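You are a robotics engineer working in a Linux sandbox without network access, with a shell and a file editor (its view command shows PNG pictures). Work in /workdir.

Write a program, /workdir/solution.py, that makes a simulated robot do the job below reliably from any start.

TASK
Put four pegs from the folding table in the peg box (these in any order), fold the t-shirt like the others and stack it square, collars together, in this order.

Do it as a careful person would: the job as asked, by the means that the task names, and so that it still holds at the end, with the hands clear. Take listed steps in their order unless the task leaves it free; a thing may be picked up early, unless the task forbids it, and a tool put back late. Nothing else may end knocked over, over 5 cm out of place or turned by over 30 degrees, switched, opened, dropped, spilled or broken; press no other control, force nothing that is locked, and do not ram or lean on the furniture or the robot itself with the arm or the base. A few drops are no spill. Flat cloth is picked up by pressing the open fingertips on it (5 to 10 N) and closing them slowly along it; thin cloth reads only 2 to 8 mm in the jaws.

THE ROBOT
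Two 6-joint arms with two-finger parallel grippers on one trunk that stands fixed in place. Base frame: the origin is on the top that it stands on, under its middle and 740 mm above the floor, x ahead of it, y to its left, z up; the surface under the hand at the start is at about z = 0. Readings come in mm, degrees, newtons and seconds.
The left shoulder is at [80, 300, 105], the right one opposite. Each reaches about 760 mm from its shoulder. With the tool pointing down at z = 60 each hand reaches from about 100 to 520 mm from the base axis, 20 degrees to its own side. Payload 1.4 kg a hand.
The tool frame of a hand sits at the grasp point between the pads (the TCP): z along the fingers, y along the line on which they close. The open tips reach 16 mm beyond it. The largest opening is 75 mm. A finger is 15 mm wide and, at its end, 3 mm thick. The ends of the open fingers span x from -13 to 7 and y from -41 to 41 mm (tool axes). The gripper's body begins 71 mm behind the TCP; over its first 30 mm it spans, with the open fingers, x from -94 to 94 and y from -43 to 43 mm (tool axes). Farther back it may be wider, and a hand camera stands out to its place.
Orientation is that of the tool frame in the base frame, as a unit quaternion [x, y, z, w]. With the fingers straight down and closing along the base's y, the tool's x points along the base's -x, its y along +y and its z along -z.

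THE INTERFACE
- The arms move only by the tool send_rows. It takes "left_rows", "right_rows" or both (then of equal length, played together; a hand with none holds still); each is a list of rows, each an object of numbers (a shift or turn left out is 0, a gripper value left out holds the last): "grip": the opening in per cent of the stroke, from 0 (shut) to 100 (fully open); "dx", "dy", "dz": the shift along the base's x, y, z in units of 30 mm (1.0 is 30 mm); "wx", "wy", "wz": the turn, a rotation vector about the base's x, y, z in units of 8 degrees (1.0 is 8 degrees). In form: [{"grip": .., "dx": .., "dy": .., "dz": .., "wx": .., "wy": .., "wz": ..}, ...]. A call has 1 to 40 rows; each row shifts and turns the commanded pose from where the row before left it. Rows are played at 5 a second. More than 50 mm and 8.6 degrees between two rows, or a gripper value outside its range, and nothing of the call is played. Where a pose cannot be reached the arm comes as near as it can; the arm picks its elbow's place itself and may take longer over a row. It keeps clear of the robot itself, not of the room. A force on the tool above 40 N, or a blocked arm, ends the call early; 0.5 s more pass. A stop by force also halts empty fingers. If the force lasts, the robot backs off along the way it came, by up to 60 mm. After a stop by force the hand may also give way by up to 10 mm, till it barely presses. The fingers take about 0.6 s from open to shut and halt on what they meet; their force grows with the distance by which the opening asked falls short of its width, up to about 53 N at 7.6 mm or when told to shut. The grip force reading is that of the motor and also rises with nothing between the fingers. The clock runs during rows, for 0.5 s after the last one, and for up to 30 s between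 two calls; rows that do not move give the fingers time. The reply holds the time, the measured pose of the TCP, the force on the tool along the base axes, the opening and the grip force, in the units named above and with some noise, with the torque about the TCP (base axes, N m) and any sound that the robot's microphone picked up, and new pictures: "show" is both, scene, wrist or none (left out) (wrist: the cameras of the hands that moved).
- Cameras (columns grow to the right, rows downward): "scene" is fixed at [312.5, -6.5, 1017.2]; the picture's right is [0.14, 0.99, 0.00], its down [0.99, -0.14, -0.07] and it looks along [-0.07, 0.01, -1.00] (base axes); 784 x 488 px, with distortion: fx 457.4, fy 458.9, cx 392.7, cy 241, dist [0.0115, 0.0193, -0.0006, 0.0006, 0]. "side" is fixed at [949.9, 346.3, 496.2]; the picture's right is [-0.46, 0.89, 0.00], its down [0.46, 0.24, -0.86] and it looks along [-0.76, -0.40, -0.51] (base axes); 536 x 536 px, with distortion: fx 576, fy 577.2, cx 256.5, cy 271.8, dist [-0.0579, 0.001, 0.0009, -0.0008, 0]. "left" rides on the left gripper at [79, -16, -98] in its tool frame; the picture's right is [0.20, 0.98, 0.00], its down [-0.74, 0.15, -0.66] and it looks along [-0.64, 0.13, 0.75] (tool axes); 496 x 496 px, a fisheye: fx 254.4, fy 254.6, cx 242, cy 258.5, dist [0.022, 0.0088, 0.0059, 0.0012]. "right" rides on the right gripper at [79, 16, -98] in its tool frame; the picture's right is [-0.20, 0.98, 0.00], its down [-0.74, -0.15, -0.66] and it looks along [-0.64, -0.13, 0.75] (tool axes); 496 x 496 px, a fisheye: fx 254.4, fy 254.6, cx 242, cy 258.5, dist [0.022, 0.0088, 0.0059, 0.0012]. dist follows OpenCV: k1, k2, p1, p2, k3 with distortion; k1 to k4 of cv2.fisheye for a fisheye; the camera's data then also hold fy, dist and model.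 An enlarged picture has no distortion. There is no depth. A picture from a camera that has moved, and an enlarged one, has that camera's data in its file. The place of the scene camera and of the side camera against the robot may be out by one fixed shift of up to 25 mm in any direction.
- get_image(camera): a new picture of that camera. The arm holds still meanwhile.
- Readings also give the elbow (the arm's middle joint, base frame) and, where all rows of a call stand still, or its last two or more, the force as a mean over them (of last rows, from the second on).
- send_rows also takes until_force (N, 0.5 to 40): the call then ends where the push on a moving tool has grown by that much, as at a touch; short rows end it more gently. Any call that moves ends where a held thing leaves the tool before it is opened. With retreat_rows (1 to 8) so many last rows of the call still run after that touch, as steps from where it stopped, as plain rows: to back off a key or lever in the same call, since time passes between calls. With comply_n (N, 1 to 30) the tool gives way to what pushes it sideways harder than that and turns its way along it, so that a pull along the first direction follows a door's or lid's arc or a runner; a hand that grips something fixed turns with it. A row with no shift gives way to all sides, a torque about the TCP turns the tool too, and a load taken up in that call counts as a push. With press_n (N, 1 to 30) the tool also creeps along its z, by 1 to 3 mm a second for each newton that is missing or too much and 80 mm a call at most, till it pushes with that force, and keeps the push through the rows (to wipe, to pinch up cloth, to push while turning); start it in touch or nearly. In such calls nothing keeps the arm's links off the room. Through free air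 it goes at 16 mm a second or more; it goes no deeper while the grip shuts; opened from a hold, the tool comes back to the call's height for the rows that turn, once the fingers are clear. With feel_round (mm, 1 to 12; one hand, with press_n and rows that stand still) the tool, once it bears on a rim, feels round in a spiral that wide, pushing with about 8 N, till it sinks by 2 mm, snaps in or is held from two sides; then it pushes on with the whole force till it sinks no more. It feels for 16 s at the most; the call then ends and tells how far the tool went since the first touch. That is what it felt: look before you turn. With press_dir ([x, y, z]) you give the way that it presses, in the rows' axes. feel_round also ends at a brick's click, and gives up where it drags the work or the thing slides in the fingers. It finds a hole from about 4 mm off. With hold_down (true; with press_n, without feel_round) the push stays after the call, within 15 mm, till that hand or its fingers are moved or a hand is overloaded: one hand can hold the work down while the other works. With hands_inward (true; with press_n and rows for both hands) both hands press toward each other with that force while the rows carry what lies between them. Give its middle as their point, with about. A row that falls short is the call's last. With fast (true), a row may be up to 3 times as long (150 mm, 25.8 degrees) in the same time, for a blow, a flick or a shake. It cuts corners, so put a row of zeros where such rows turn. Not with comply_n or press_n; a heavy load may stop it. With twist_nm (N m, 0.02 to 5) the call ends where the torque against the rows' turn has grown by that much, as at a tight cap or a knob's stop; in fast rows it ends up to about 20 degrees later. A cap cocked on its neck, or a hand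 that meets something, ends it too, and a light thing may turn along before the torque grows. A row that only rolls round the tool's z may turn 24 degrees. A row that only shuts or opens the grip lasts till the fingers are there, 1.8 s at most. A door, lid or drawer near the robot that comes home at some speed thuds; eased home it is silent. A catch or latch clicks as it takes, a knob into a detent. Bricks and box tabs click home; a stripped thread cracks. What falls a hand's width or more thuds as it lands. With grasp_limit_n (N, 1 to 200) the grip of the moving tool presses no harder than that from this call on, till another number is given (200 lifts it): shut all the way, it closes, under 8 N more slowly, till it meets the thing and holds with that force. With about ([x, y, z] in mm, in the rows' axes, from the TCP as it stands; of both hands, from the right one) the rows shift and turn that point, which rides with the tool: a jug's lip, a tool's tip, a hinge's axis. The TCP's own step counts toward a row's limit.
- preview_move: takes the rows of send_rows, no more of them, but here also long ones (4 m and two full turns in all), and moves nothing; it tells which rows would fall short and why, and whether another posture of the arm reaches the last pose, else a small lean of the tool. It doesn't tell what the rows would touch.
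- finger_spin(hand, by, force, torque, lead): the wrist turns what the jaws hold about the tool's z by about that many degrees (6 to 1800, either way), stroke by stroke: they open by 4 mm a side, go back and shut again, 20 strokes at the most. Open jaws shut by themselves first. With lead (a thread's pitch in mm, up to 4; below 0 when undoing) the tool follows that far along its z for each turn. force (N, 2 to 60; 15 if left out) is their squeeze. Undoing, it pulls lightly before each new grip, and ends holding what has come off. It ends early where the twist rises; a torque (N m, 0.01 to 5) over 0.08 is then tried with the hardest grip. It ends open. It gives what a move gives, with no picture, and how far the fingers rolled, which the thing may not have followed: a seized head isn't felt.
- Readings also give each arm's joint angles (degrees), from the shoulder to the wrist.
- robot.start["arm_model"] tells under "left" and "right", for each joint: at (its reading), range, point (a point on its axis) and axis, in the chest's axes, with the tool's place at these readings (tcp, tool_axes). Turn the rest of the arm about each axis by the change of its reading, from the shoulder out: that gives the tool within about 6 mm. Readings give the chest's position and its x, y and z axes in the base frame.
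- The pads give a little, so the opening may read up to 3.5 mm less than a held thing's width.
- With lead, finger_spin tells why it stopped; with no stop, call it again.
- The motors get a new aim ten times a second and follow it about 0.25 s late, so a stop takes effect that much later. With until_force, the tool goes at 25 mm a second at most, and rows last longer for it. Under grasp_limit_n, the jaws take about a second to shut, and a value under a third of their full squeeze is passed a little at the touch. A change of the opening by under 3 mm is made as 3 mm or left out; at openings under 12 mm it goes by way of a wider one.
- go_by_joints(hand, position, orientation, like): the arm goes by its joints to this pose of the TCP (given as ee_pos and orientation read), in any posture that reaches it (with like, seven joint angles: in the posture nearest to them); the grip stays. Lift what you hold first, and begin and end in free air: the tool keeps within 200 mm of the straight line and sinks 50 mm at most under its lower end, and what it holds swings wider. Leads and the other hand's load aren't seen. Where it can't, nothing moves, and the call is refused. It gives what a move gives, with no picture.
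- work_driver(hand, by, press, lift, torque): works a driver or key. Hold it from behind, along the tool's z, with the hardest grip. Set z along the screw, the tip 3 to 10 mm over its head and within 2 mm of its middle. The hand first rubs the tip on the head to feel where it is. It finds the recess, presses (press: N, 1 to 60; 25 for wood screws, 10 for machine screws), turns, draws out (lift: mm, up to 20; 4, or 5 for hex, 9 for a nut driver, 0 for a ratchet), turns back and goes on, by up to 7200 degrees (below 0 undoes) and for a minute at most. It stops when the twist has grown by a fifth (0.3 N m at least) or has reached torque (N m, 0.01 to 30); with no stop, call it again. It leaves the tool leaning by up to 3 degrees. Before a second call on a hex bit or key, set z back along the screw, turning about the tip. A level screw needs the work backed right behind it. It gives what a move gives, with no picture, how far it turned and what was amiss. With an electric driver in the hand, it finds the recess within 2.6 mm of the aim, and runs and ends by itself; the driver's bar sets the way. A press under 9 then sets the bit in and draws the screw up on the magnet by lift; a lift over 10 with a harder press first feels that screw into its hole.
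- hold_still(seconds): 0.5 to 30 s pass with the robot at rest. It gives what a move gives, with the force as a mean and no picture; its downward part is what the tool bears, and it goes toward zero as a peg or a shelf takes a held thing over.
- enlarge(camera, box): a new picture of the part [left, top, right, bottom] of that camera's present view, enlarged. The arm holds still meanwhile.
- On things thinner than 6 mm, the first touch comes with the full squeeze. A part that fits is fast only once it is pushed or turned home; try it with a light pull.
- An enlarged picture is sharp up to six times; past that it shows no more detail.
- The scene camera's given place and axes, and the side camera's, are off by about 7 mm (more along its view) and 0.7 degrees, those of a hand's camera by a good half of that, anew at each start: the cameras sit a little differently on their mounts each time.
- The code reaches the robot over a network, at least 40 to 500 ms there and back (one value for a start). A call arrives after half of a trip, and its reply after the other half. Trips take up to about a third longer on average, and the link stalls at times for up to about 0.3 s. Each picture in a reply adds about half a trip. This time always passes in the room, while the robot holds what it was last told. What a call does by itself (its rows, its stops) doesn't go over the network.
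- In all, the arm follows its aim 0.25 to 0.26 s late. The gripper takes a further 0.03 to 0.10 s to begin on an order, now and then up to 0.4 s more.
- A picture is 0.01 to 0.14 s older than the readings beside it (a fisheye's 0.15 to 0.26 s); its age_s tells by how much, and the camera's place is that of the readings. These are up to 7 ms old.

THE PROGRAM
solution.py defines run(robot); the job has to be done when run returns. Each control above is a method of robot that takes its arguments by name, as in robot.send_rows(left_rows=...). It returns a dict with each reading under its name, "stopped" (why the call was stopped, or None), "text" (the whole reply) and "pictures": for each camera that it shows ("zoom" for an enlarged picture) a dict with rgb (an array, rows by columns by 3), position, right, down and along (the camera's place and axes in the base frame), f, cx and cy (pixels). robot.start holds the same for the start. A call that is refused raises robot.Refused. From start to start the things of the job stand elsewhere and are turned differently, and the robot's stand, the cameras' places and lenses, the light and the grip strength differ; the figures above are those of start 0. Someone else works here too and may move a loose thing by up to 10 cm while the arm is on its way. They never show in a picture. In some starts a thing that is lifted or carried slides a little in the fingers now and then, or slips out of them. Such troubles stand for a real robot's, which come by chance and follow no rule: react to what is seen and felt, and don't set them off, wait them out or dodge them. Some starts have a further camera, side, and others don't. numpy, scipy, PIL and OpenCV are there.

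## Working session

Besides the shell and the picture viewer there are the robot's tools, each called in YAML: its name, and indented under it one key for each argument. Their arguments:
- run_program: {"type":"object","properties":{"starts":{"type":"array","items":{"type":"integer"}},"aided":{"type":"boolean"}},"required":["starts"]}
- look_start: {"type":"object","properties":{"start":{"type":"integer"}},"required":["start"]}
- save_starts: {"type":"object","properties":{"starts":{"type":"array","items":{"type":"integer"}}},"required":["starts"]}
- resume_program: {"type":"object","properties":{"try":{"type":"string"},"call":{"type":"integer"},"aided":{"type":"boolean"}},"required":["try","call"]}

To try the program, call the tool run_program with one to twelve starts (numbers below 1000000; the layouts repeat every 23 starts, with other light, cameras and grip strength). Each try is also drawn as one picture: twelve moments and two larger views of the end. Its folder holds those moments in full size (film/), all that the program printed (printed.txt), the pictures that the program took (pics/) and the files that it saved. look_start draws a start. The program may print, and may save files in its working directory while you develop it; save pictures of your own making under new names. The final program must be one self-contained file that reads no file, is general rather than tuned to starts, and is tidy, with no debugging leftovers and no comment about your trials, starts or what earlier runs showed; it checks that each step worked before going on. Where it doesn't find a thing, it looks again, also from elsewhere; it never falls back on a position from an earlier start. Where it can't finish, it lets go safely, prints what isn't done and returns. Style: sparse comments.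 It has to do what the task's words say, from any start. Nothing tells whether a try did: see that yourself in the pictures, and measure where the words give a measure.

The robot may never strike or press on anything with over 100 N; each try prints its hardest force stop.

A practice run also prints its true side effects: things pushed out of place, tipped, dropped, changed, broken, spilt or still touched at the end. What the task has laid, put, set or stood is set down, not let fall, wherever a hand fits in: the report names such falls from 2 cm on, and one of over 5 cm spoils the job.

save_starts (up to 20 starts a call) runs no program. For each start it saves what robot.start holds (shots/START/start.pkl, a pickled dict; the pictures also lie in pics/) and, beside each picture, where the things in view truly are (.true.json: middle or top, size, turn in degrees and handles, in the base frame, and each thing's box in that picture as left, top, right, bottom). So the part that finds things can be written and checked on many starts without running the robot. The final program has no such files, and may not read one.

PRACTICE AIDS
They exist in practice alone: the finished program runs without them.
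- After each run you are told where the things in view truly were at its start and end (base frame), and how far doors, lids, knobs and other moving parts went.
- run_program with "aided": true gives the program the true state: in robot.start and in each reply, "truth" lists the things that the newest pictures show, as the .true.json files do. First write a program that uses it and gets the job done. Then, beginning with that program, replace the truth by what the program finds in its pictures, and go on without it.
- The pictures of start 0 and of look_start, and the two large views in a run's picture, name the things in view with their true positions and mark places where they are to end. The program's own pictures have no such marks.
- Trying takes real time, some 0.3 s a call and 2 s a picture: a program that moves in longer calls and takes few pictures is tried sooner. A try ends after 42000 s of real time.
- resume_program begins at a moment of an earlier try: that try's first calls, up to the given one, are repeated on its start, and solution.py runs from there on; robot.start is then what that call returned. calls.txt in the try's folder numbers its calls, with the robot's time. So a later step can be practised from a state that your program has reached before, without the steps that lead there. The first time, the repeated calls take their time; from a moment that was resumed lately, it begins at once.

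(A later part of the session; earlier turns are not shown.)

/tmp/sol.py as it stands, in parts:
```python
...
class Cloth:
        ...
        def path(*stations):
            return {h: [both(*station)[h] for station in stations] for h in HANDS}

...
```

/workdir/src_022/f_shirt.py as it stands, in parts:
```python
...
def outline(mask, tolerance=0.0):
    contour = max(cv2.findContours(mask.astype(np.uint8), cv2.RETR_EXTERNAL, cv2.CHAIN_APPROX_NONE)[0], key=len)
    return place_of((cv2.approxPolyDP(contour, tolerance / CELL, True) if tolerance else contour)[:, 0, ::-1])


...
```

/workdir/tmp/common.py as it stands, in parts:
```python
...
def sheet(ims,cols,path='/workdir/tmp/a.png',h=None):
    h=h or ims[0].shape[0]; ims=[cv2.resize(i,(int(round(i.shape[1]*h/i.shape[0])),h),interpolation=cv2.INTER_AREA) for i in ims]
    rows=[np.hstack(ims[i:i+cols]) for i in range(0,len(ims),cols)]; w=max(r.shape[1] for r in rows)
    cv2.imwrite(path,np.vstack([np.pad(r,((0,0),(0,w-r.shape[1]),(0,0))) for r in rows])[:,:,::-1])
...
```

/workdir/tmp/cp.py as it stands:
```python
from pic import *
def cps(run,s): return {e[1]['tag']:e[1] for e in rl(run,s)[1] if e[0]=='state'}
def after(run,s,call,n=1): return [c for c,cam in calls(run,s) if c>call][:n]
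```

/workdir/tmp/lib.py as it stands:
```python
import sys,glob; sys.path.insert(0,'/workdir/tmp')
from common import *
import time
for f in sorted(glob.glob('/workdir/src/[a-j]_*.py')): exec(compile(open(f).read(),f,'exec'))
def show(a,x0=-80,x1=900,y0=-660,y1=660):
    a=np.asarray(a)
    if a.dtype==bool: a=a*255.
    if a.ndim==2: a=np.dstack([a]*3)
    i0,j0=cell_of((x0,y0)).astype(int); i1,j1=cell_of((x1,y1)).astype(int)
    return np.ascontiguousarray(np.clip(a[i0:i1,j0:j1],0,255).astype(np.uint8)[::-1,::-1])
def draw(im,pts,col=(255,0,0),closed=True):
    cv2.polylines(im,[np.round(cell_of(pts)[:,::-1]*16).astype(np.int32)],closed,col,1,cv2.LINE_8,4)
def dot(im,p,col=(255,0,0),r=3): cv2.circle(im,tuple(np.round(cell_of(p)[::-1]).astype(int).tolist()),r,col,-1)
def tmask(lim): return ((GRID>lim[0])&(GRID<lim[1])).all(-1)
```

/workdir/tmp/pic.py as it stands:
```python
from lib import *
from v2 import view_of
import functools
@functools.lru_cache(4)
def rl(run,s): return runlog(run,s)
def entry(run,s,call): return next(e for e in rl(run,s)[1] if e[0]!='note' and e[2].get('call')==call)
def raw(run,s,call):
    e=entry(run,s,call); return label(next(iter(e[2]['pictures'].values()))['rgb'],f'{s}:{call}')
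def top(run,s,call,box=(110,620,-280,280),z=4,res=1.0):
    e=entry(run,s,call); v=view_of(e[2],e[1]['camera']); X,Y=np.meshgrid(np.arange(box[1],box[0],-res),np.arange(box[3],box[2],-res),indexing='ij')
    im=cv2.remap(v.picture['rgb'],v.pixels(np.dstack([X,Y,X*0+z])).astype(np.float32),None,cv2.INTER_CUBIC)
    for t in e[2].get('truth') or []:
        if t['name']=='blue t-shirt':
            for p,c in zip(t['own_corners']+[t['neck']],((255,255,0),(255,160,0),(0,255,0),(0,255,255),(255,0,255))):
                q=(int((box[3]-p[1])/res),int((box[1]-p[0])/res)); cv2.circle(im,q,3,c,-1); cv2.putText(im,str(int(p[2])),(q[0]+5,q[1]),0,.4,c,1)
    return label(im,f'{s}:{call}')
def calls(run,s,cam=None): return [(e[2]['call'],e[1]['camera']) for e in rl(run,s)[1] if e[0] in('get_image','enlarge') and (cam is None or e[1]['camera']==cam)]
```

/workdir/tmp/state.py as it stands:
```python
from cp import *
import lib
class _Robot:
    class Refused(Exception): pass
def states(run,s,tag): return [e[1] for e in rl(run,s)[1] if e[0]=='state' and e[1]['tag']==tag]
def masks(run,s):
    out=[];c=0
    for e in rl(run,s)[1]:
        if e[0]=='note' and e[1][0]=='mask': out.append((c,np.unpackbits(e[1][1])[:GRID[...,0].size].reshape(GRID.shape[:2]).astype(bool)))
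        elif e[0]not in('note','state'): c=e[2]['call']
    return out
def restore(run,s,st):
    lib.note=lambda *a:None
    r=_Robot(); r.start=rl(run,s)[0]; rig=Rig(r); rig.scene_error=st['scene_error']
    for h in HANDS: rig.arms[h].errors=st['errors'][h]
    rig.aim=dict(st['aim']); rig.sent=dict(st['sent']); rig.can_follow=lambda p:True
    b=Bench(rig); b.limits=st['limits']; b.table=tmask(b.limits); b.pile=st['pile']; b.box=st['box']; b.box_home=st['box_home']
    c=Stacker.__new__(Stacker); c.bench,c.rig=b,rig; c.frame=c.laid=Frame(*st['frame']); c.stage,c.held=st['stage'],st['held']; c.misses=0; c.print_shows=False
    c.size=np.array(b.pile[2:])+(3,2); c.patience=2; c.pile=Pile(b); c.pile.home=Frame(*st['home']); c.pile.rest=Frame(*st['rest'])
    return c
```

View /workdir/tmp/a.png

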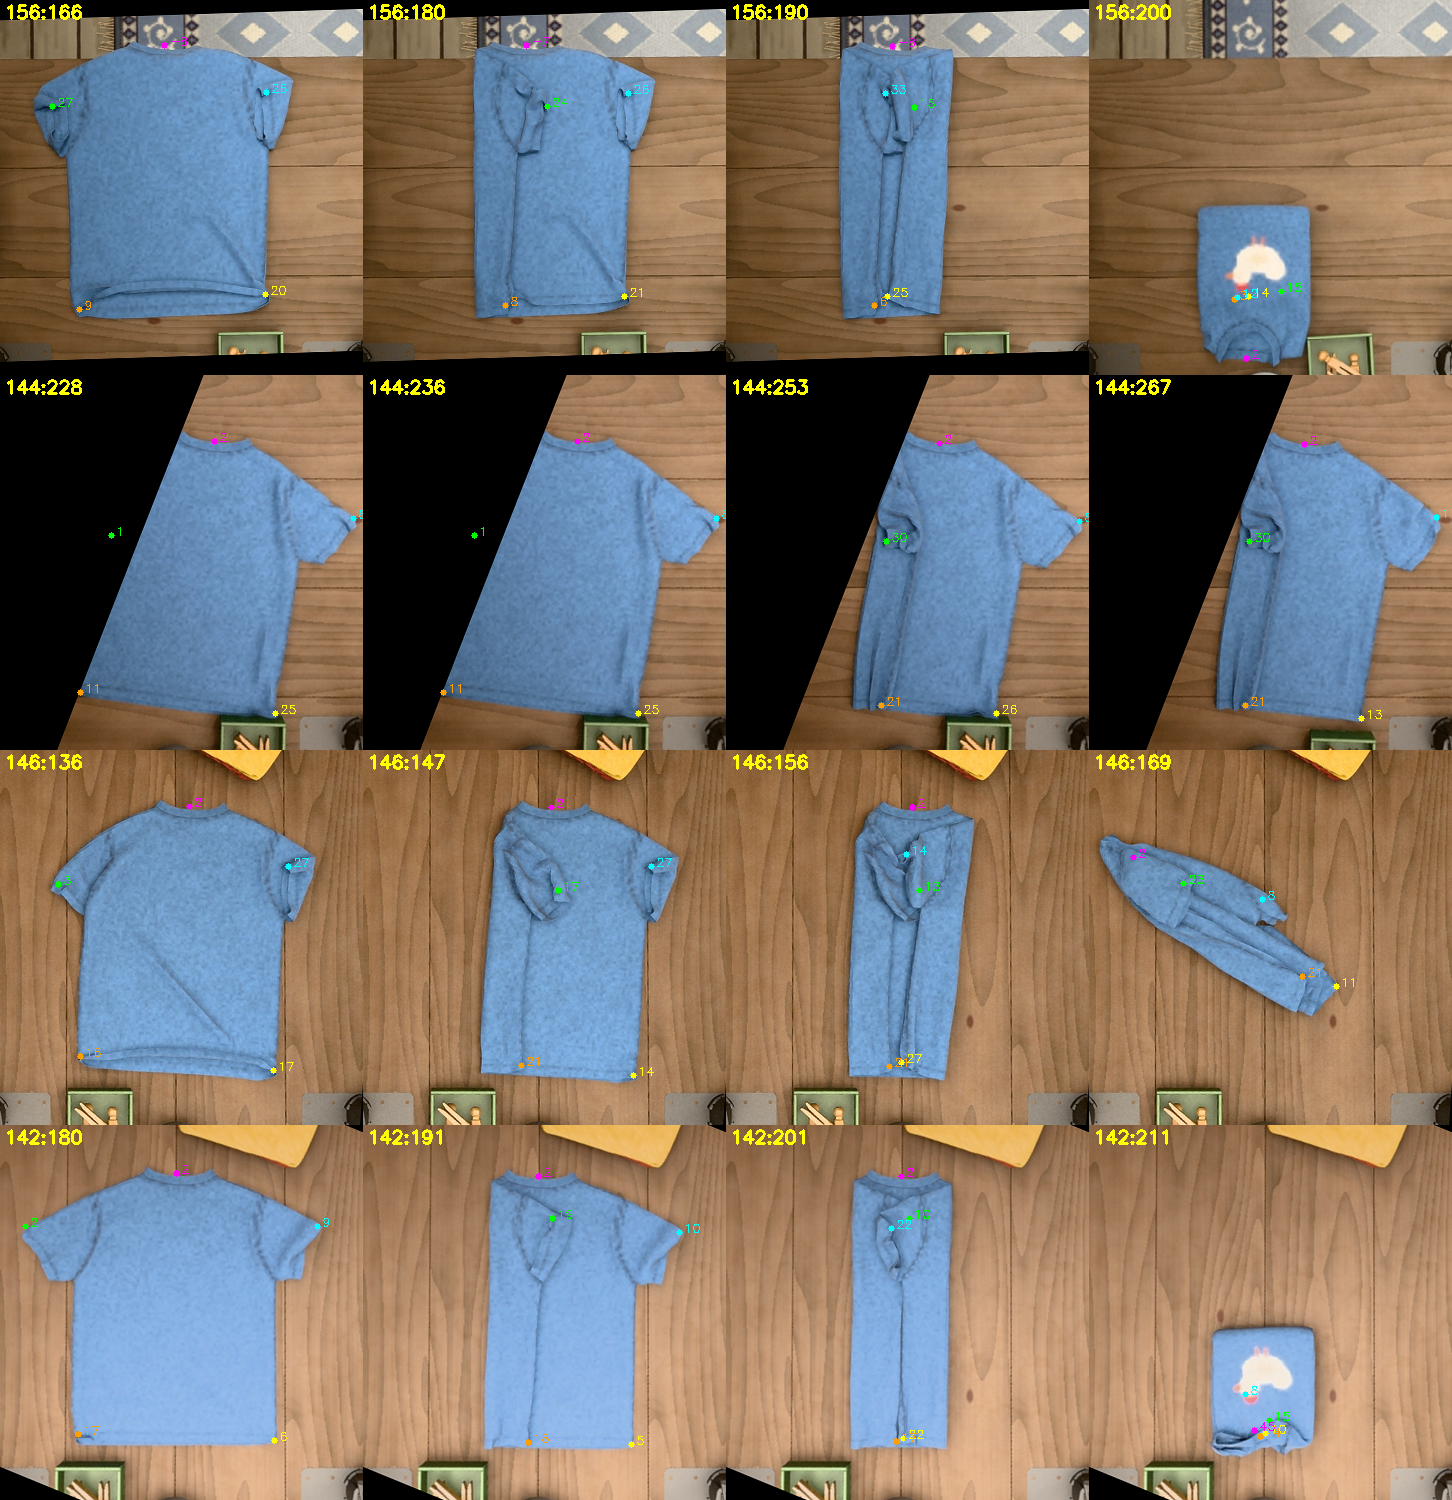

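```bash
cd /workdir && cat tmp/sidepinch.py | head -30; python3 tmp/sidepinch.py 018 019 021 022 | tail -50; grep -v 'preview_move\|# shirt' runs/022_start146/log.txt | grep -A12 '^CHECKPOINT strip' | cut -c1-250; grep -n "^BOX\|^PILE_TOP" src/*.py
```

```text
import re,glob,sys,ast,numpy as np
rows=[]
for f in sorted(sum((glob.glob(f'/workdir/runs/{r}_*/log.txt') for r in sys.argv[1:]),[])):
    L=open(f).read().split('\n'); stage=''; sh=None; n=0; edge=None
    for i,l in enumerate(L):
        if l.startswith('  # shirt'): sh=np.array(ast.literal_eval(l[10:l.index(']]')+2]))
        if l.startswith('stage'): stage='x'
        if l.startswith('open '): op=l
        if l.startswith('CHECKPOINT'): stage=l.split()[1]; n=0
        if l.startswith('left folded'): n=1
        if l.startswith('pinch {') and stage=='spread':
            g=ast.literal_eval(l[6:])
            if len(g)<2: continue
            cross=min(g,key=lambda h:g[h][0]); w=g[cross]
            if w[0]>260: continue
            js=[k for k in range(i,min(i+16,len(L))) if L[k].startswith('lacking') and cross in L[k]]
            if not js: continue
            def rd(k):
                m=re.search(' '+cross[0]+r'\[([-\d, ]+)\] w([\d.]+) F\[([-\d, ]+)\]',L[k]); return m and (np.array(eval(m[1])),float(m[2]),eval(m[3]))
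            a=rd(js[0]-1); b=rd(js[0]+1)
            if not a or not b: continue
            ws=[rd(j+1)[1] for j in js if rd(j+1)]
            c=min(sh[:2],key=lambda p:np.hypot(*(p[:2]-w[:2]))); sd=np.sign(w[1])
            end=next((k for k in range(js[-1],min(js[-1]+5,len(L))) if L[k].startswith(('turned','carry failed'))),None)
            res=L[end][:6] if end else '-'
            # fingertip middle from the waypoint's lean
            tip=np.array(w[:2])+16*np.radians(w[4:6])
            print(f[14:26].replace('_start',':').split('/')[0].ljust(8),cross[0],'tip',tip.round().astype(int),'yaw',round(w[3]),'lean',np.round(w[4:]).astype(int),'corner',c,'in',(int(tip[0]-c[0]),int(sd*(c[1]-tip[1]))),'off',a[0][:2]-np.round(w[:2]).astype(int),'z',a[0][2],b[0][2],'Fz',a[2][2],b[2][2],'w',ws,res)
021:117  l tip [ 162 -118] yaw -183 lean [0 0] corner [ 158 -116    7] in (3, -1) off [ 1 -1] z 22 22 Fz 10 9 w [3.1] turned
021:120  r tip [135 140] yaw 181 lean [ 0 12] corner [123 143  10] in (12, 3) off [1 1] z 26 23 Fz 8 3 w [0.0, 2.9] turned
021:120  l tip [ 125 -125] yaw 16 lean [  3 -12] corner [ 121 -133   13] in (3, 7) off [-3 -4] z 24 20 Fz 8 3 w [0.0, 1.1] carry 
021:124  r tip [157 137] yaw 182 lean [ 0 12] corner [141 147  10] in (15, 9) off [2 3] z 26 23 Fz 8 3 w [0.0, 0.0, 1.7] turned
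021:124  l tip [ 143 -104] yaw -187 lean [-12   1] corner [ 132 -112    7] in (10, 7) off [1 0] z 26 26 Fz 10 8 w [3.2] turned
021:125  r tip [174 154] yaw 176 lean [ 1 12] corner [163 165  13] in (11, 11) off [-2 -1] z 21 18 Fz 4 3 w [0.0, 0.0, 0.0] -
021:125  r tip [183 174] yaw -9 lean [0 0] corner [171 184  13] in (11, 10) off [1 0] z 17 17 Fz 0 4 w [3.3] turned
021:125  l tip [134 -98] yaw -12 lean [0 0] corner [ 130 -113    9] in (4, 14) off [ 1 -4] z 20 20 Fz 6 4 w [3.0] turned
021:127  r tip [157 145] yaw 176 lean [ 1 12] corner [153 148   4] in (4, 3) off [-3  4] z 26 23 Fz 7 2 w [2.9] turned
021:127  l tip [ 125 -132] yaw -188 lean [-24   4] corner [ 114 -146   10] in (10, 13) off [-2 -1] z 26 26 Fz 10 10 w [3.5] turned
021:130  r tip [151 148] yaw 180 lean [ 0 12] corner [140 160  14] in (11, 12) off [1 7] z 23 19 Fz 9 4 w [0.0, 0.0, 1.6] carry 
021:130  r tip [148 143] yaw 182 lean [ 0 12] corner [147 150  17] in (1, 7) off [2 6] z 23 20 Fz 7 4 w [0.9] turned
021:130  l tip [ 134 -132] yaw -183 lean [-13 -11] corner [ 126 -139   21] in (8, 6) off [ 1 -1] z 26 23 Fz 10 6 w [2.8] turned
021:131  r tip [155 142] yaw 184 lean [12  1] corner [147 155  13] in (8, 13) off [3 4] z 20 21 Fz 8 6 w [4.0] turned
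021:131  l tip [ 157 -134] yaw -181 lean [  0 -12] corner [ 151 -140   16] in (6, 5) off [-2 -7] z 27 24 Fz 8 2 w [2.2] turned
021:132  r tip [152 146] yaw 179 lean [ 0 12] corner [157 144  11] in (-4, -2) off [3 3] z 24 21 Fz 8 4 w [2.4] turned
021:132  l tip [ 138 -122] yaw -186 lean [0 0] corner [ 145 -128   22] in (-7, 5) off [ 6 -8] z 22 20 Fz 6 5 w [2.4] turned
021:134  r tip [146 131] yaw 177 lean [ 1 12] corner [167 137  16] in (-20, 6) off [2 5] z 27 21 Fz 7 4 w [0.0, 1.5] turned
021:134  l tip [ 120 -123] yaw -189 lean [0 0] corner [ 135 -123   25] in (-14, 0) off [1 2] z 21 22 Fz 8 6 w [1.8] turned
021:135  r tip [151 143] yaw 181 lean [ 0 12] corner [142 157  14] in (9, 13) off [-1  7] z 24 20 Fz 7 3 w [0.0, 0.2, 0.9] carry 
021:135  r tip [139 142] yaw 184 lean [-1 12] corner [154 145  16] in (-14, 2) off [-2  1] z 24 21 Fz 4 4 w [2.0] turned
021:135  l tip [ 141 -140] yaw -181 lean [  0 -12] corner [ 136 -150   16] in (5, 10) off [ 3 -7] z 32 24 Fz 7 4 w [2.4] turned
021:137  r tip [157 147] yaw 182 lean [ 0 12] corner [151 154  11] in (5, 6) off [2 7] z 26 22 Fz 6 5 w [0.0, 1.5] carry 
021:137  r tip [153 146] yaw 184 lean [-1 12] corner [152 147  12] in (1, 0) off [1 6] z 26 23 Fz 7 4 w [2.4] turned
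021:137  l tip [ 153 -131] yaw -182 lean [0 0] corner [ 156 -141   16] in (-3, 10) off [-1  0] z 22 22 Fz 8 8 w [2.9] turned
022:138  r tip [159 132] yaw -23 lean [-33  14] corner [151 142  16] in (8, 9) off [-2  2] z 21 22 Fz 6 6 w [1.8] turned
022:139  r tip [154 132] yaw 182 lean [0 0] corner [145 155  10] in (9, 22) off [0 3] z 21 21 Fz 8 6 w [3.8] turned
022:139  l tip [ 157 -135] yaw -180 lean [0 0] corner [ 155 -145   15] in (2, 9) off [ 0 -1] z 21 21 Fz 9 6 w [3.6] turned
022:141  r tip [153 157] yaw -25 lean [-33  15] corner [143 165  12] in (9, 7) off [8 6] z 17 18 Fz 2 2 w [2.0] turned
022:142  r tip [146 147] yaw -19 lean [-23   8] corner [145 154  17] in (1, 6) off [-3  4] z 25 25 Fz 5 4 w [2.9] turned
022:142  l tip [ 140 -133] yaw -183 lean [0 0] corner [ 129 -149    5] in (10, 16) off [ 0 -2] z 20 20 Fz 7 7 w [2.8] turned
022:144  r tip [143 141] yaw -9 lean [0 0] corner [132 152  11] in (11, 11) off [1 0] z 22 23 Fz 9 6 w [3.8] turned
022:144  l tip [ 101 -131] yaw -172 lean [-12  -2] corner [  98 -152   26] in (3, 20) off [ 0 -2] z 59 57 Fz 22 21 w [0.0, 12.2] -
022:144  l tip [ 101 -132] yaw -172 lean [-12  -2] corner [  90 -156   13] in (10, 23) off [ 1 -1] z 24 24 Fz 10 8 w [3.8] turned
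022:145  r tip [147 139] yaw -25 lean [-22  10] corner [140 145  15] in (7, 5) off [-3  3] z 19 20 Fz 5 4 w [2.7] turned
022:145  l tip [ 122 -137] yaw 13 lean [-23  -5] corner [ 126 -149   21] in (-4, 11) off [-4 -2] z 21 22 Fz 6 6 w [3.1] turned
022:146  r tip [150 141] yaw -2 lean [0 0] corner [149 151  16] in (0, 9) off [-2  0] z 24 24 Fz 10 10 w [3.1] turned
022:146  l tip [ 126 -139] yaw -185 lean [0 0] corner [ 119 -153   14] in (6, 14) off [-2  0] z 20 21 Fz 11 9 w [2.7] turned
022:149  r tip [151 142] yaw 6 lean [0 0] corner [161 140  30] in (-10, -2) off [ 0 -1] z 24 24 Fz 11 8 w [3.8] turned
022:149  l tip [ 144 -136] yaw 2 lean [0 0] corner [ 143 -146   16] in (0, 10) off [-4  0] z 23 23 Fz 11 9 w [2.4] turned
022:151  r tip [158 151] yaw -25 lean [-22  10] corner [154 152   8] in (3, 0) off [1 1] z 23 23 Fz 6 5 w [3.0] turned
022:151  l tip [ 125 -117] yaw 11 lean [12  2] corner [ 120 -124   11] in (4, 7) off [-2  3] z 22 22 Fz 11 8 w [3.4] turned
022:152  r tip [173 139] yaw 1 lean [0 0] corner [163 146  22] in (10, 6) off [ 10 -17] z 21 21 Fz 10 8 w [1.8] turned
022:152  r tip [152 134] yaw -1 lean [0 0] corner [143 147   9] in (9, 13) off [-1  1] z 20 21 Fz 9 8 w [3.8] turned
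022:152  l tip [ 135 -138] yaw -3 lean [0 0] corner [ 141 -149   22] in (-5, 11) off [-1 -3] z 22 22 Fz 6 6 w [2.8] turned
022:156  r tip [149 151] yaw 1 lean [0 0] corner [145 153   9] in (4, 2) off [-3  2] z 21 21 Fz 8 7 w [2.5] turned
022:156  l tip [ 157 -122] yaw -182 lean [0 0] corner [ 166 -139   21] in (-9, 17) off [ 0 -1] z 20 21 Fz 9 5 w [2.5] turned
022:159  r tip [194 135] yaw -26 lean [-22  11] corner [188 149  11] in (6, 14) off [-4  0] z 20 20 Fz 6 6 w [3.4] turned
022:159  l tip [ 161 -140] yaw -188 lean [0 0] corner [ 151 -151   11] in (10, 10) off [-1 -3] z 24 24 Fz 10 8 w [3.1] turned
022:159  r tip [190 139] yaw -24 lean [-22  10] corner [191 148  19] in (-1, 8) off [0 0] z 20 20 Fz 5 4 w [3.1] turned
CHECKPOINT strip 154 3339
  #155 t=403.6 +25s send_rows 19 l[108, 590, 198] w25.8 F[-1, -1, 0] r[113, -591, 198] w25.6 F[1, -1, 0]
  #156 t=None +3s enlarge scene  1.53 times; it has an f, cx and cy of its own
mask
strip [[553.7, -25.1], -4.39] 440.6 [85.1, 87.7, 88.5, 89.1, 91.7] [-83.6, -85.5, -84.9, -87.5, -91.0]
expect the sides are not folded straight -13.95
try 70.82 [49.49, 21.33]
pinch {'left': [518.7, 57.8, 16.5, -69.4, 12.7, -33.7], 'right': [516.5, -99.8, 16.9, 40.6, 22.8, 19.5]}
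  #158 t=412.1 +13s send_rows 13 l[515, 57, 70] w34.9 F[4, -2, 2] r[515, -97, 73] w34.6 F[0, 0, 1]
  #159 t=414.0 +60s send_rows 6 l[523, 54, 16] w34.9 F[-5, 2, 4] r[523, -95, 22] w34.6 F[0, 0, 5]
lacking 0 {'left': 0.0, 'right': 0.0} {'left': [4.4, -3.4, -0.2], 'right': [7.0, 4.9, 4.7]}
  #160 t=416.2 +133s send_rows 5 l[517, 48, 16] w4.2 F[2, -1, 4] r[521, -86, 22] w2.9 F[8, 0, 6]
  #161 t=420.8 +252s send_rows 20 l[157, 78, 37] w4.2 F[2, 0, 3] r[134, -55, 37] w2.1 F[0, 1, 3] left hand out of reach, approached as far as the arm can: row 19 (row 19: the arm would meet the robot's body; short by 4.0 mm and 0.0 degrees)
src/d_things.py:4:BOX = (140.0, 100.0, 40.0)
src/d_things.py:5:PILE_TOP = 42.0
```

```bash
cd /workdir && cat > tmp/v23b.py <<'E'
from state import *
ims=[]
s=144; M=masks('022',s); cams=calls('022',s)
st=states('022',s,'spread')[-1]
print([(c,k) for c,k in cams if 226<c<295])
for c,k in cams:
    if 226<c<292 and k!='scene':
        im=top('022',s,c,(40,640,-300,280),4,1.6); m=next(m for cc,m in M if cc>=c); q=outline(m)
        cv2.polylines(im,[(np.c_[280-q[:,1],640-q[:,0]]/1.6).astype(np.int32)],True,(255,0,0),1); ims.append(im)
cs=calls('022',151); L=rl('022',151)[1]
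last=[c for c,k in cs if k!='scene'][-3:]
for c in last: ims.append(top('022',151,c,(350,560,-530,-330),30,0.56))
sheet(ims,4)
E
python3 tmp/v23b.py; grep -v 'preview_move\|# shirt' runs/022_start151/log.txt | grep '^pegs\|^place\|^box\|^slide\|^wall\|^hover\|stopped' | cut -c1-200 | head -50
```

```text
[(227, 'scene'), (228, 'scene'), (230, 'left'), (233, 'right'), (235, 'scene'), (236, 'scene'), (238, 'left'), (241, 'right'), (252, 'scene'), (253, 'scene'), (255, 'left'), (266, 'scene'), (267, 'scene'), (269, 'left'), (279, 'scene'), (280, 'scene'), (282, 'left'), (291, 'scene'), (292, 'scene'), (294, 'left')]
pegs 0 [[450.3, -424.4], 253.16] [[[143.6, -411.2], 160.94], [[214.4, -247.0], -150.78], [[247.0, -354.3], 157.99], [[560.5, 26.4], -164.56]]
hover []
box [[3.9, 3.7], -0.1]
place 15.2 2.61
pegs 1 [[450.1, -424.3], 253.13] [[[143.1, -411.1], 160.83], [[214.3, -247.0], -150.84], [[560.3, 26.3], -164.53]]
hover [[1.0, -1.0]]
box [[0.1, -0.9], -0.19]
place 15.2 0.89
pegs 2 [[450.1, -424.4], 253.01] [[[143.1, -411.1], 160.87], [[560.4, 26.4], -164.34]]
hover [[3.0, 1.9]]
box [[2.1, 6.9], 0.52]
place 14.8 4.01
pegs 3 [[450.1, -424.4], 253.01] [[[560.4, 26.3], -164.74]]
hover [[-3.8, 1.8], [49.0, 55.8]]
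box [[-1.0, 6.5], 1.93]
place 14.8 5.83
pegs 4 [[450.3, -424.4], 253.14] []
slide [[450.4, -424.4], 253.15] [[31.0, -124.0], 180.0]
box [[450.5, -424.4], 252.82] [[450.4, -424.4], 253.15]
wall 0 [3.4, 2.3, 9.6]
wall 10 [0.0, 3.3, 5.9]
box [[30.4, -103.5], 179.03] [[31.0, -124.0], 180.0]
slide [[30.4, -103.5], 179.03] [[31.0, -124.0], 180.0]
box [[27.3, -107.0], 181.73] [[30.4, -103.5], 179.03]
wall 0 [-2.7, 8.5, 6.0]
box [[20.3, -126.9], 181.26] [[31.0, -124.0], 180.0]
slide [[31.0, -124.0], 180.0] [[31.0, -124.0], 180.0]
place [[161.9, 7.4], -5] 15.0
place [[246.3, -60.2], 1] 85.08
place [[246.3, -60.2], 1] 85.08
  #289 t=509.9 +16s send_rows 13 l[360, 299, 20] w0.0 F[0, 0, 0] stopped in row 13 (left hand): the force on the tool passed its limit at 40 N (the readings are from after the stop); the commanded pos
slide [[31.0, -124.0], 180.0] [[450.4, -424.4], 253.15]
box [[26.7, -124.8], 179.81] [[31.0, -124.0], 180.0]
wall 0 [-2.1, 5.3, 15.9]
wall 10 [0.4, 6.6, 22.8]
wall -10 [-1.4, -1.8, 5.8]
box [[28.1, -118.3], 180.36] [[31.0, -124.0], 180.0]
slide [[31.0, -124.0], 180.0] [[450.4, -424.4], 253.15]
box [[27.6, -117.8], 180.87] [[31.0, -124.0], 180.0]
wall 0 [0.2, -0.3, 17.1]
wall 10 [0.6, 5.1, 26.2]
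wall -10 [1.3, -5.5, 1.8]
box [[29.0, -119.1], 179.14] [[31.0, -124.0], 180.0]
slide [[31.0, -124.0], 180.0] [[450.4, -424.4], 253.15]
box [[27.2, -128.0], 180.05] [[31.0, -124.0], 180.0]
wall 0 [-0.4, -4.1, 1.6]
box [[449.4, -433.8], 253.36] [[450.4, -424.4], 253.15]
slide [[450.4, -424.4], 253.15] [[450.4, -424.4], 253.15]
```

View /workdir/tmp/a.png

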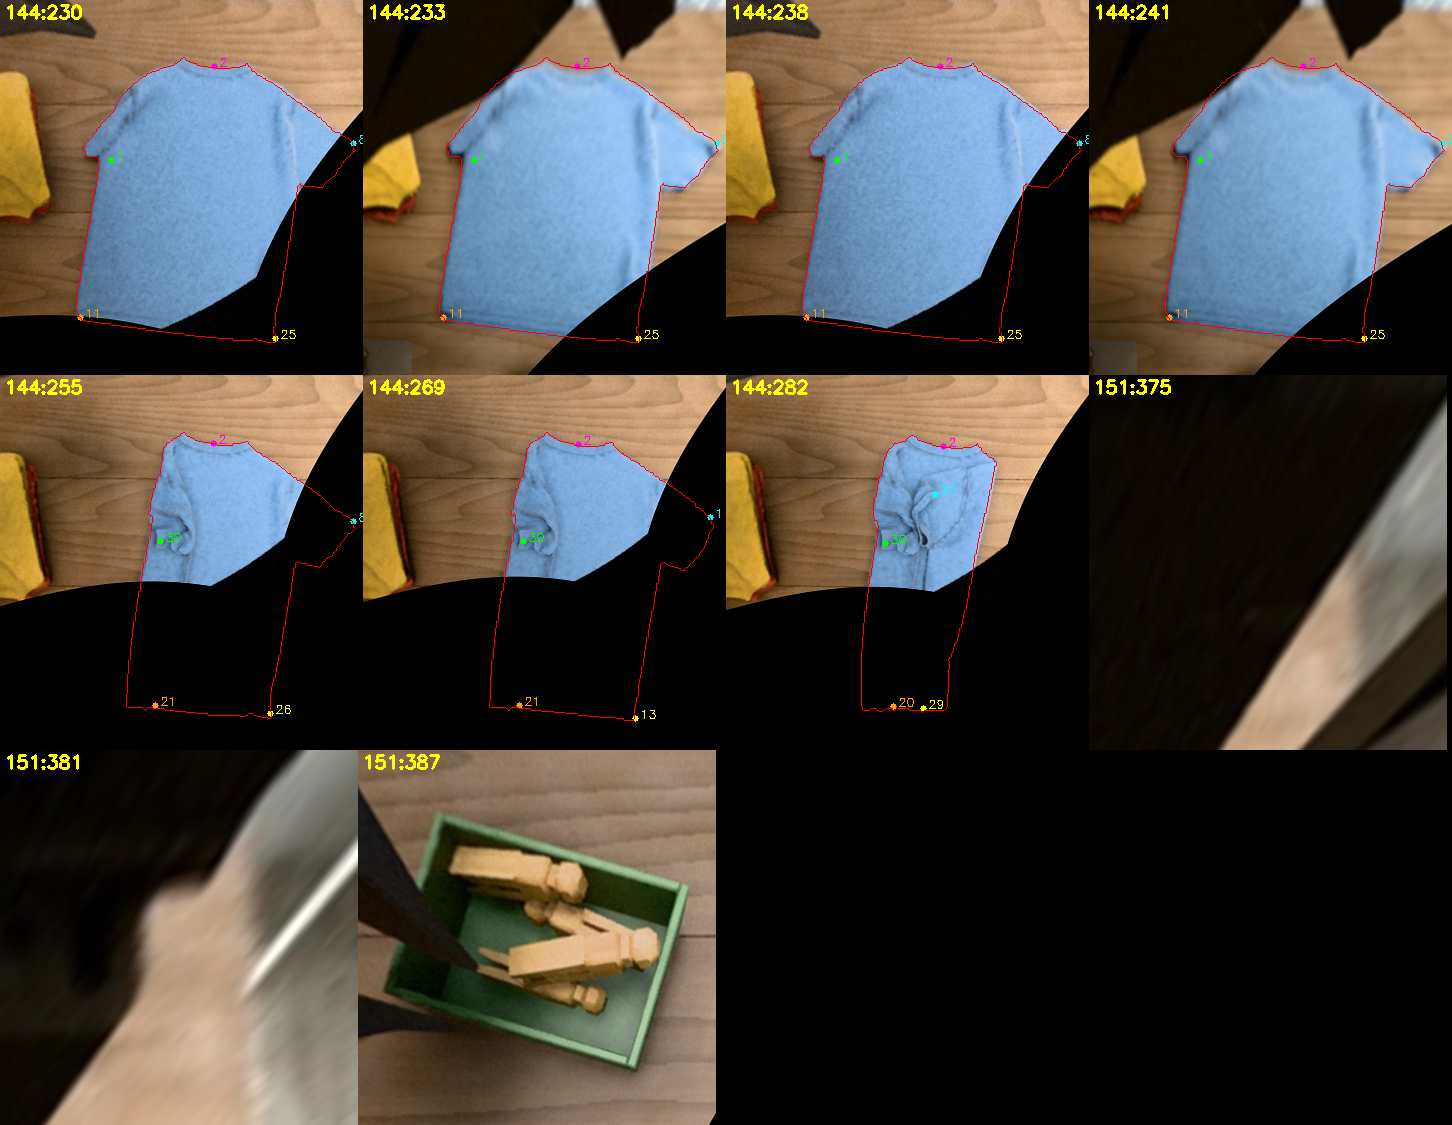

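```bash
cd /workdir && for s in 139 142 151 152 156; do echo == $s; grep -v 'preview_move\|# shirt' runs/022_start$s/log.txt | grep -B2 -A1 'stopped in row\|leant\|out of reach' | grep -v '^--' | cut -c1-215 | head -16; done; grep -h "out of reach" runs/022_start146/log.txt | head -1 | cut -c1-50; python3 - <<'E'
import sys; sys.path.insert(0,'tmp')
from pic import *
print(entry('022',146,161)[2]['text'][:700])
E
```

```text
== 139
pinch {'left': [457.6, 213.9, 16.9, 2.3, -12.0, -0.5], 'right': [154.2, 136.3, 16.0, 182.3, 0.0, -0.0]}
  #157 t=387.9 +11s send_rows 18 l[459, 215, 65] w34.8 F[-12, 2, -4] r[156, 135, 64] w34.8 F[0, 2, 2]
  #158 t=389.5 +22s send_rows 5 l[462, 215, 16] w34.8 F[11, 0, 8] r[154, 137, 20] w34.8 F[0, 5, 8] right hand out of reach, approached as far as the arm can: row 5 (row 5: the arm would meet the robot's body; short 
  #159 t=391.2 +39s send_rows 4 l[459, 216, 57] w24.7 F[5, 0, 1] r[155, 133, 58] w25.7 F[0, 0, -1]
pinch {'left': [454.2, 213.6, 16.9, 2.1, -12.0, -0.4], 'right': [154.4, 134.2, 16.0, 182.1, 0.0, -0.0]}
  #165 t=404.6 +10s send_rows 18 l[455, 216, 70] w34.8 F[-9, 2, -4] r[154, 137, 70] w34.8 F[-1, -3, -1]
  #166 t=406.2 +18s send_rows 5 l[454, 216, 18] w34.8 F[5, -1, 2] r[155, 136, 21] w34.8 F[0, 3, 9] right hand out of reach, approached as far as the arm can: row 5 (row 5: the arm would meet the robot's body; short 
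  #167 t=407.8 +36s send_rows 4 l[454, 215, 60] w24.7 F[2, 0, -2] r[156, 134, 55] w24.7 F[0, -3, -2]
  #232 t=552.7 +6s send_rows 6 l[516, 208, 18] w0.0 F[0, -1, 2]
floor 0.63
  #233 t=554.5 +8s send_rows 7 l[513, 147, 16] w0.0 F[7, 1, 0] stopped in row 7 (left hand): the force on the tool passed its limit at 40 N (the readings are from after the stop); the commanded pose is now the measu
  #234 t=556.1 +8s send_rows 5 l[505, 118, 22] w0.0 F[-1, 0, -1]
  #256 t=601.4 +6s send_rows 6 r[547, -113, 13] w0.0 F[-3, -1, 2]
floor -4.21
  #257 t=603.4 +70s send_rows 12 r[536, -30, 13] w0.0 F[-10, -4, 0] stopped in row 8 (right hand): the force on the tool passed its limit at 40 N (the readings are from after the stop); the commanded pose is now the
  #258 t=606.0 +136s send_rows 10 r[501, 58, 17] w0.0 F[-9, -6, -3]
== 142
  #234 t=601.8 +7s send_rows 7 r[684, -188, 8] w0.0 F[0, 0, 1]
floor -4.64
  #235 t=603.3 +5s send_rows 10 r[685, -163, 13] w0.0 F[-3, 0, 1] stopped in row 5 (right hand): the force on the tool passed its limit at 40 N (the readings are from after the stop); the commanded pose is now the m
  #236 t=605.9 +14s send_rows 10 r[662, -75, 9] w0.0 F[2, -2, 1]
  #286 t=712.7 +6s send_rows 5 r[386, -203, 22] w0.0 F[0, 1, 1]
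floor 5.62
  #287 t=715.2 +115s send_rows 12 r[395, -90, 21] w0.0 F[1, 0, 0] stopped in row 10 (right hand): the force on the tool passed its limit at 40 N (the readings are from after the stop); the commanded pose is now the 
  #288 t=717.0 +80s send_rows 6 r[394, -44, 17] w0.0 F[-2, -2, 1]
== 151
  #288 t=506.9 +5s send_rows 5 l[339, 458, 21] w0.0 F[1, 2, 0]
floor 3.62
  #289 t=509.9 +16s send_rows 13 l[360, 299, 20] w0.0 F[0, 0, 0] stopped in row 13 (left hand): the force on the tool passed its limit at 40 N (the readings are from after the stop); the commanded pose is now the me
  #290 t=511.4 +7s send_rows 4 l[360, 275, 26] w0.0 F[1, 2, 0]
  #352 t=None +3s get_image right 
box [[26.7, -124.8], 179.81] [[31.0, -124.0], 180.0]
  #353 t=645.5 +9s send_rows 6 r[29, -165, 56] w31.9 F[-1, -1, 8] right hand out of reach, approached as far as the arm can: row 5 (row 5: the arm would meet the robot's body; short by 8.0 mm and 0.0 degrees)
wall 0 [-2.1, 5.3, 15.9]
  #354 t=646.4 +4s send_rows 1 r[32, -173, 63] w31.9 F[-2, -1, -3]
  #355 t=647.2 +3s send_rows 5 r[31, -173, 63] w31.9 F[0, 1, -2] right hand out of reach, approached as far as the arm can: row 1 (row 1: the arm would meet the robot's body; short by 9.0 mm and 0.0 degrees)
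wall 10 [0.4, 6.6, 22.8]
  #366 t=None +3s get_image right 
box [[27.6, -117.8], 180.87] [[31.0, -124.0], 180.0]
  #367 t=664.5 +8s send_rows 6 r[31, -170, 58] w32.3 F[0, -1, 6] right hand out of reach, approached as far as the arm can: row 5 (row 5: the arm would meet the robot's body; short by 10.0 mm and 0.0 degrees)
wall 0 [0.2, -0.3, 17.1]
  #368 t=665.3 +5s send_rows 1 r[32, -173, 64] w32.3 F[0, 0, -2]
== 152
  #350 t=797.4 +5s send_rows 6 r[522, 48, 12] w0.0 F[-1, -1, 2]
floor -4.44
  #351 t=799.3 +26s send_rows 12 r[506, 116, 15] w0.0 F[6, 5, 2] stopped in row 7 (right hand): the force on the tool passed its limit at 40 N (the readings are from after the stop); the commanded pose is now the me
  #352 t=801.9 +51s send_rows 10 r[466, 199, 12] w0.0 F[5, 4, 0] stopped in row 10 (right hand): the force on the tool passed its limit at 40 N (the readings are from after the stop); the commanded pose is now the m
pushed [0.0, 0.0, 0.0] -2.61
wall 0 [-3.2, 3.1, 16.9]
  #390 t=879.4 +3s send_rows 1 r[28, -172, 70] w32.0 F[0, -2, -3]
  #391 t=880.8 +5s send_rows 5 r[25, -168, 57] w31.8 F[3, 2, 14] right hand out of reach, approached as far as the arm can: row 4 (row 4: the arm would meet the robot's body; short by 5.0 mm and 0.0 degrees)
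wall 10 [-6.1, 12.1, 17.4]
  #392 t=881.6 +4s send_rows 1 r[25, -168, 58] w32.0 F[0, 2, 11] right hand out of reach, approached as far as the arm can: row 1 (row 1: the arm would meet the robot's body; short by 16.0 mm and 3.0 degrees)
  #393 t=883.4 +8s send_rows 6 r[29, -170, 55] w31.5 F[2, -2, 29]
== 156
  #173 t=413.9 +129s send_rows 13 l[470, 13, 30] w4.2 F[0, 1, 1] r[148, 54, 26] w2.5 F[0, 2, 2]
turned {'left': [0.8, 1.4, 3.7], 'right': [-3.2, 2.0, 0.0]}
  #174 t=415.6 +96s send_rows 5 l[470, 3, 77] w26.2 F[-2, 1, -3] r[149, 45, 72] w26.5 F[-1, -1, -1] right hand out of reach, approached as far as the arm can: row 5 (row 5: the arm would meet the other arm; short by
  #179 t=420.5 +17s send_rows 15 l[114, 589, 203] w26.2 F[-1, -2, -2] r[114, -591, 201] w26.5 F[-1, 3, -2]
  #161 t=420.8 +252s send_rows 20 l[157, 78, 37] w
time: 420.8
left_ee_pos: [154.2, 77.7, 38.0]
left_orientation: [0.526, 0.789, -0.191, 0.255]
left_ft_force: [2.4, -0.4, 3.1]
left_torque: [0.06, 0.03, -0.02]
left_width: 4.2
left_grip_force: 11.5
left_joint angles: [64.9, -28.8, 0.0, 151.1, 20.7, 86.6, -1.4]
left_elbow: [15.0, 396.9, 335.9]
left hand out of reach, approached as far as the arm can: row 19 (row 19: the arm would meet the robot's body; short by 4.0 mm and 0.0 degrees)
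right_ee_pos: [142.3, -57.8, 32.8]
right_orientation: [-0.331, 0.906, 0.076, 0.253]
right_ft_force: [0.5, 0.6, 3.0]
right_torque: [-0.07, 0.02, 0.07]
right_width: 2.1
right_grip_force: 50.9
right_joint angles: [78.8, -13.8, 0.0, 139.8, 30.3, 110.0, 34.4]
right_elb
```

```bash
cd /workdir && for f in runs/0{17,18,19,21,22}_*/log.txt; do o=$(grep -E '^(open|CHECKPOINT spread)' $f | sed 's/^open \[\([^]]*\)\].*/(\1)/; s/^CHECK.*/OK/' | tr -d ' ' | tr '\n' ' '); echo "${f:5:3}:$(echo $f | sed 's/.*start\([0-9]*\).*/\1/') $o"; done | awk 'NF>3 || /\([-0-9.]*,[0-9]/' ; grep -h '^open' runs/0{17,18,19,21,22}_*/log.txt | wc -l; grep -h '^wall' runs/0{17,18,19,21,22}_*/log.txt | sed 's/[][,]/ /g' | awk '{n[$2]++; if($5>9)b[$2]++} END{for(k in n) print k,n[k],b[k]}'
```

```text
017:49 open7.99-3.32[109.0,22.8]-9.03 OK open6.66-11.84[105.4,23.5]-7.81 OK 
017:65 open8.0512.41[102.1,3.2]-6.16 open5.718.21[113.2,9.8]-4.73 OK 
017:67 open5.12-17.68[108.2,0.2]-6.61 OK open5.85-23.71[105.7,3.0]-6.12 OK open6.72-19.64[102.3,19.3]-8.21 OK 
018:70 (6.4,-37.5,18.0) (6.5,-2.5,15.7) OK 
018:73 (15.1,34.2,-0.1) (6.5,5.6,-2.4) OK 
018:76 (12.8,45.5,-2.3) 
018:77 (8.1,-34.3,27.5) (8.9,8.8,3.8) OK 
018:87 (7.9,3.9,-1.0) OK 
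018:88 (4.8,18.4,1.4) (6.1,15.9,0.7) OK 
018:90 (7.1,11.4,-2.9) OK 
019:105 (8.2,1.4,5.7) OK 
019:106 (7.9,-32.0,-2.4) OK (9.6,-17.7,-1.0) OK (7.5,-36.2,-3.1) OK 
019:110 (12.5,4.7,2.8) OK 
019:113 (10.4,8.9,-4.1) OK 
019:93 (21.4,-1.6,-2.3) (19.9,-4.8,-3.4) OK (9.8,-36.3,-3.9) OK 
019:95 (21.1,26.5,-5.5) (11.9,2.9,-4.8) OK 
019:98 (6.5,-0.6,24.8) (8.0,0.9,21.2) OK 
019:99 (6.1,4.2,5.9) OK 
021:117 (16.2,22.3,-1.3) (9.0,18.1,1.0) OK 
021:124 (7.7,10.2,1.3) OK 
021:125 (8.4,11.1,-3.3) OK 
021:130 (10.8,-0.6,-3.7) OK (9.3,-31.1,0.6) OK 
021:131 (16.3,43.7,-2.5) (8.4,-17.5,-1.6) OK 
021:134 (5.6,5.8,-3.2) OK 
021:135 (11.6,1.3,8.7) OK (12.2,3.2,1.6) OK 
021:137 (6.7,-26.5,0.9) OK (10.1,-36.3,-0.0) OK 
022:144 (9.1,21.6,-2.1) (10.3,20.8,-1.4) OK 
022:149 (5.8,-7.1,31.0) (3.4,11.7,18.2) OK 
022:152 (8.0,-12.5,16.6) (4.9,-0.7,7.1) OK (16.0,-6.6,3.1) OK 
022:156 (11.3,3.0,5.8) OK 
022:159 (11.7,-36.0,-6.7) OK (7.7,-14.0,-4.7) OK 
76
-10 8 5
0 113 24
10 24 8
```

```bash
cd /workdir && grep -v 'preview_move\|# shirt' runs/022_start144/log.txt | awk '/^CHECKPOINT packet/{p=1} p' | grep -v 'send_rows 1[0-9] . \|^mask\|^floor\|^plan' | cut -c1-200 | sed -n '1,200p' | grep -A22 '^CHECKPOINT slid'; cat > tmp/v23c.py <<'E'
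from state import *
s=144; cs=[(c,k) for c,k in calls('022',s) if c>=290]; print(cs)
st=states('022',s,'slid')[-1]['call']
sel=[c for c,k in cs if st-6<c<=350]
sheet([top('022',s,c,(40,640,-300,280),8 if c<st+8 else 48,1.6) for c in sel],4)
E
python3 tmp/v23c.py
```

```text
CHECKPOINT slid 323 6838
  #324 t=786.4 +21s send_rows 14 r[113, -587, 195] w0.0 F[0, -1, 0]
  #325 t=None +2s enlarge scene  1.79 times; it has an f, cx and cy of its own
packet [[182.2, -4.2], -6.63] [225.8, 182.6] 6.46 0.9 [1.1, 0.4, -2.9]
try 33.86 [9.77, 24.09]
pinch {'left': [238.5, 65.3, 16.9, -96.6, -1.4, -11.9], 'right': [269.7, -91.3, 16.5, 83.4, 4.2, 35.8]}
  #328 t=793.9 +13s send_rows 14 l[238, 60, 73] w35.0 F[3, -4, 1] r[267, -94, 76] w35.0 F[1, 0, 2]
  #329 t=795.5 +53s send_rows 5 l[240, 61, 23] w35.0 F[-1, -2, 15] r[272, -86, 25] w35.0 F[1, 0, 8]
lacking 0 {'left': 0.0, 'right': 0.0} {'left': [1.5, -4.1, 6.3], 'right': [2.3, 5.0, 9.0]}
  #330 t=797.2 +92s send_rows 5 l[234, 62, 23] w3.1 F[1, 1, 11] r[269, -80, 25] w4.5 F[1, -1, 5]
  #331 t=801.3 +178s send_rows 17 l[489, 76, 70] w3.1 F[-14, 6, -4] r[548, -66, 73] w4.2 F[-8, -1, -2]
laid {'left': [2.6, 0.2, 0.7], 'right': [-7.6, -2.1, 4.6]}
  #332 t=803.1 +66s send_rows 6 l[498, 76, 120] w26.2 F[4, -2, 0] r[564, -64, 124] w26.2 F[-2, -1, -2]
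  #333 t=807.7 +13s send_rows 19 l[114, 588, 198] w26.2 F[0, -1, 0] r[112, -592, 203] w26.2 F[0, 0, -1]
  #334 t=None +2s enlarge scene  1.79 times; it has an f, cx and cy of its own
  #335 t=None +4s get_image scene 
  #336 t=813.5 +16s send_rows 16 r[419, 58, 237] w0.0 F[-3, -1, -2]
  #337 t=None +2s get_image right 
  #338 t=820.6 +20s send_rows 16 r[110, -592, 204] w0.0 F[0, -4, 2]
  #339 t=824.3 +11s send_rows 14 l[538, 30, 227] w0.0 F[-2, 1, -3]
  #340 t=None +2s get_image left 
packet [[428.3, -10.8], 17.23] [211.1, 220.6] 14.87 0.83 [3.7, -26.2, 25.6]
  #341 t=832.4 +23s send_rows 14 l[117, 589, 198] w0.0 F[0, -2, -1]
[(291, 'scene'), (292, 'scene'), (294, 'left'), (302, 'scene'), (304, 'left'), (312, 'scene'), (314, 'left'), (321, 'scene'), (323, 'right'), (325, 'scene'), (334, 'scene'), (335, 'scene'), (337, 'right'), (340, 'left'), (342, 'scene'), (344, 'right'), (347, 'left'), (349, 'scene'), (351, 'left'), (353, 'left'), (355, 'left'), (358, 'right'), (360, 'right'), (362, 'right'), (364, 'scene'), (366, 'right'), (369, 'left'), (371, 'left'), (374, 'right'), (376, 'right'), (378, 'right'), (381, 'right'), (384, 'right'), (390, 'right')]
```

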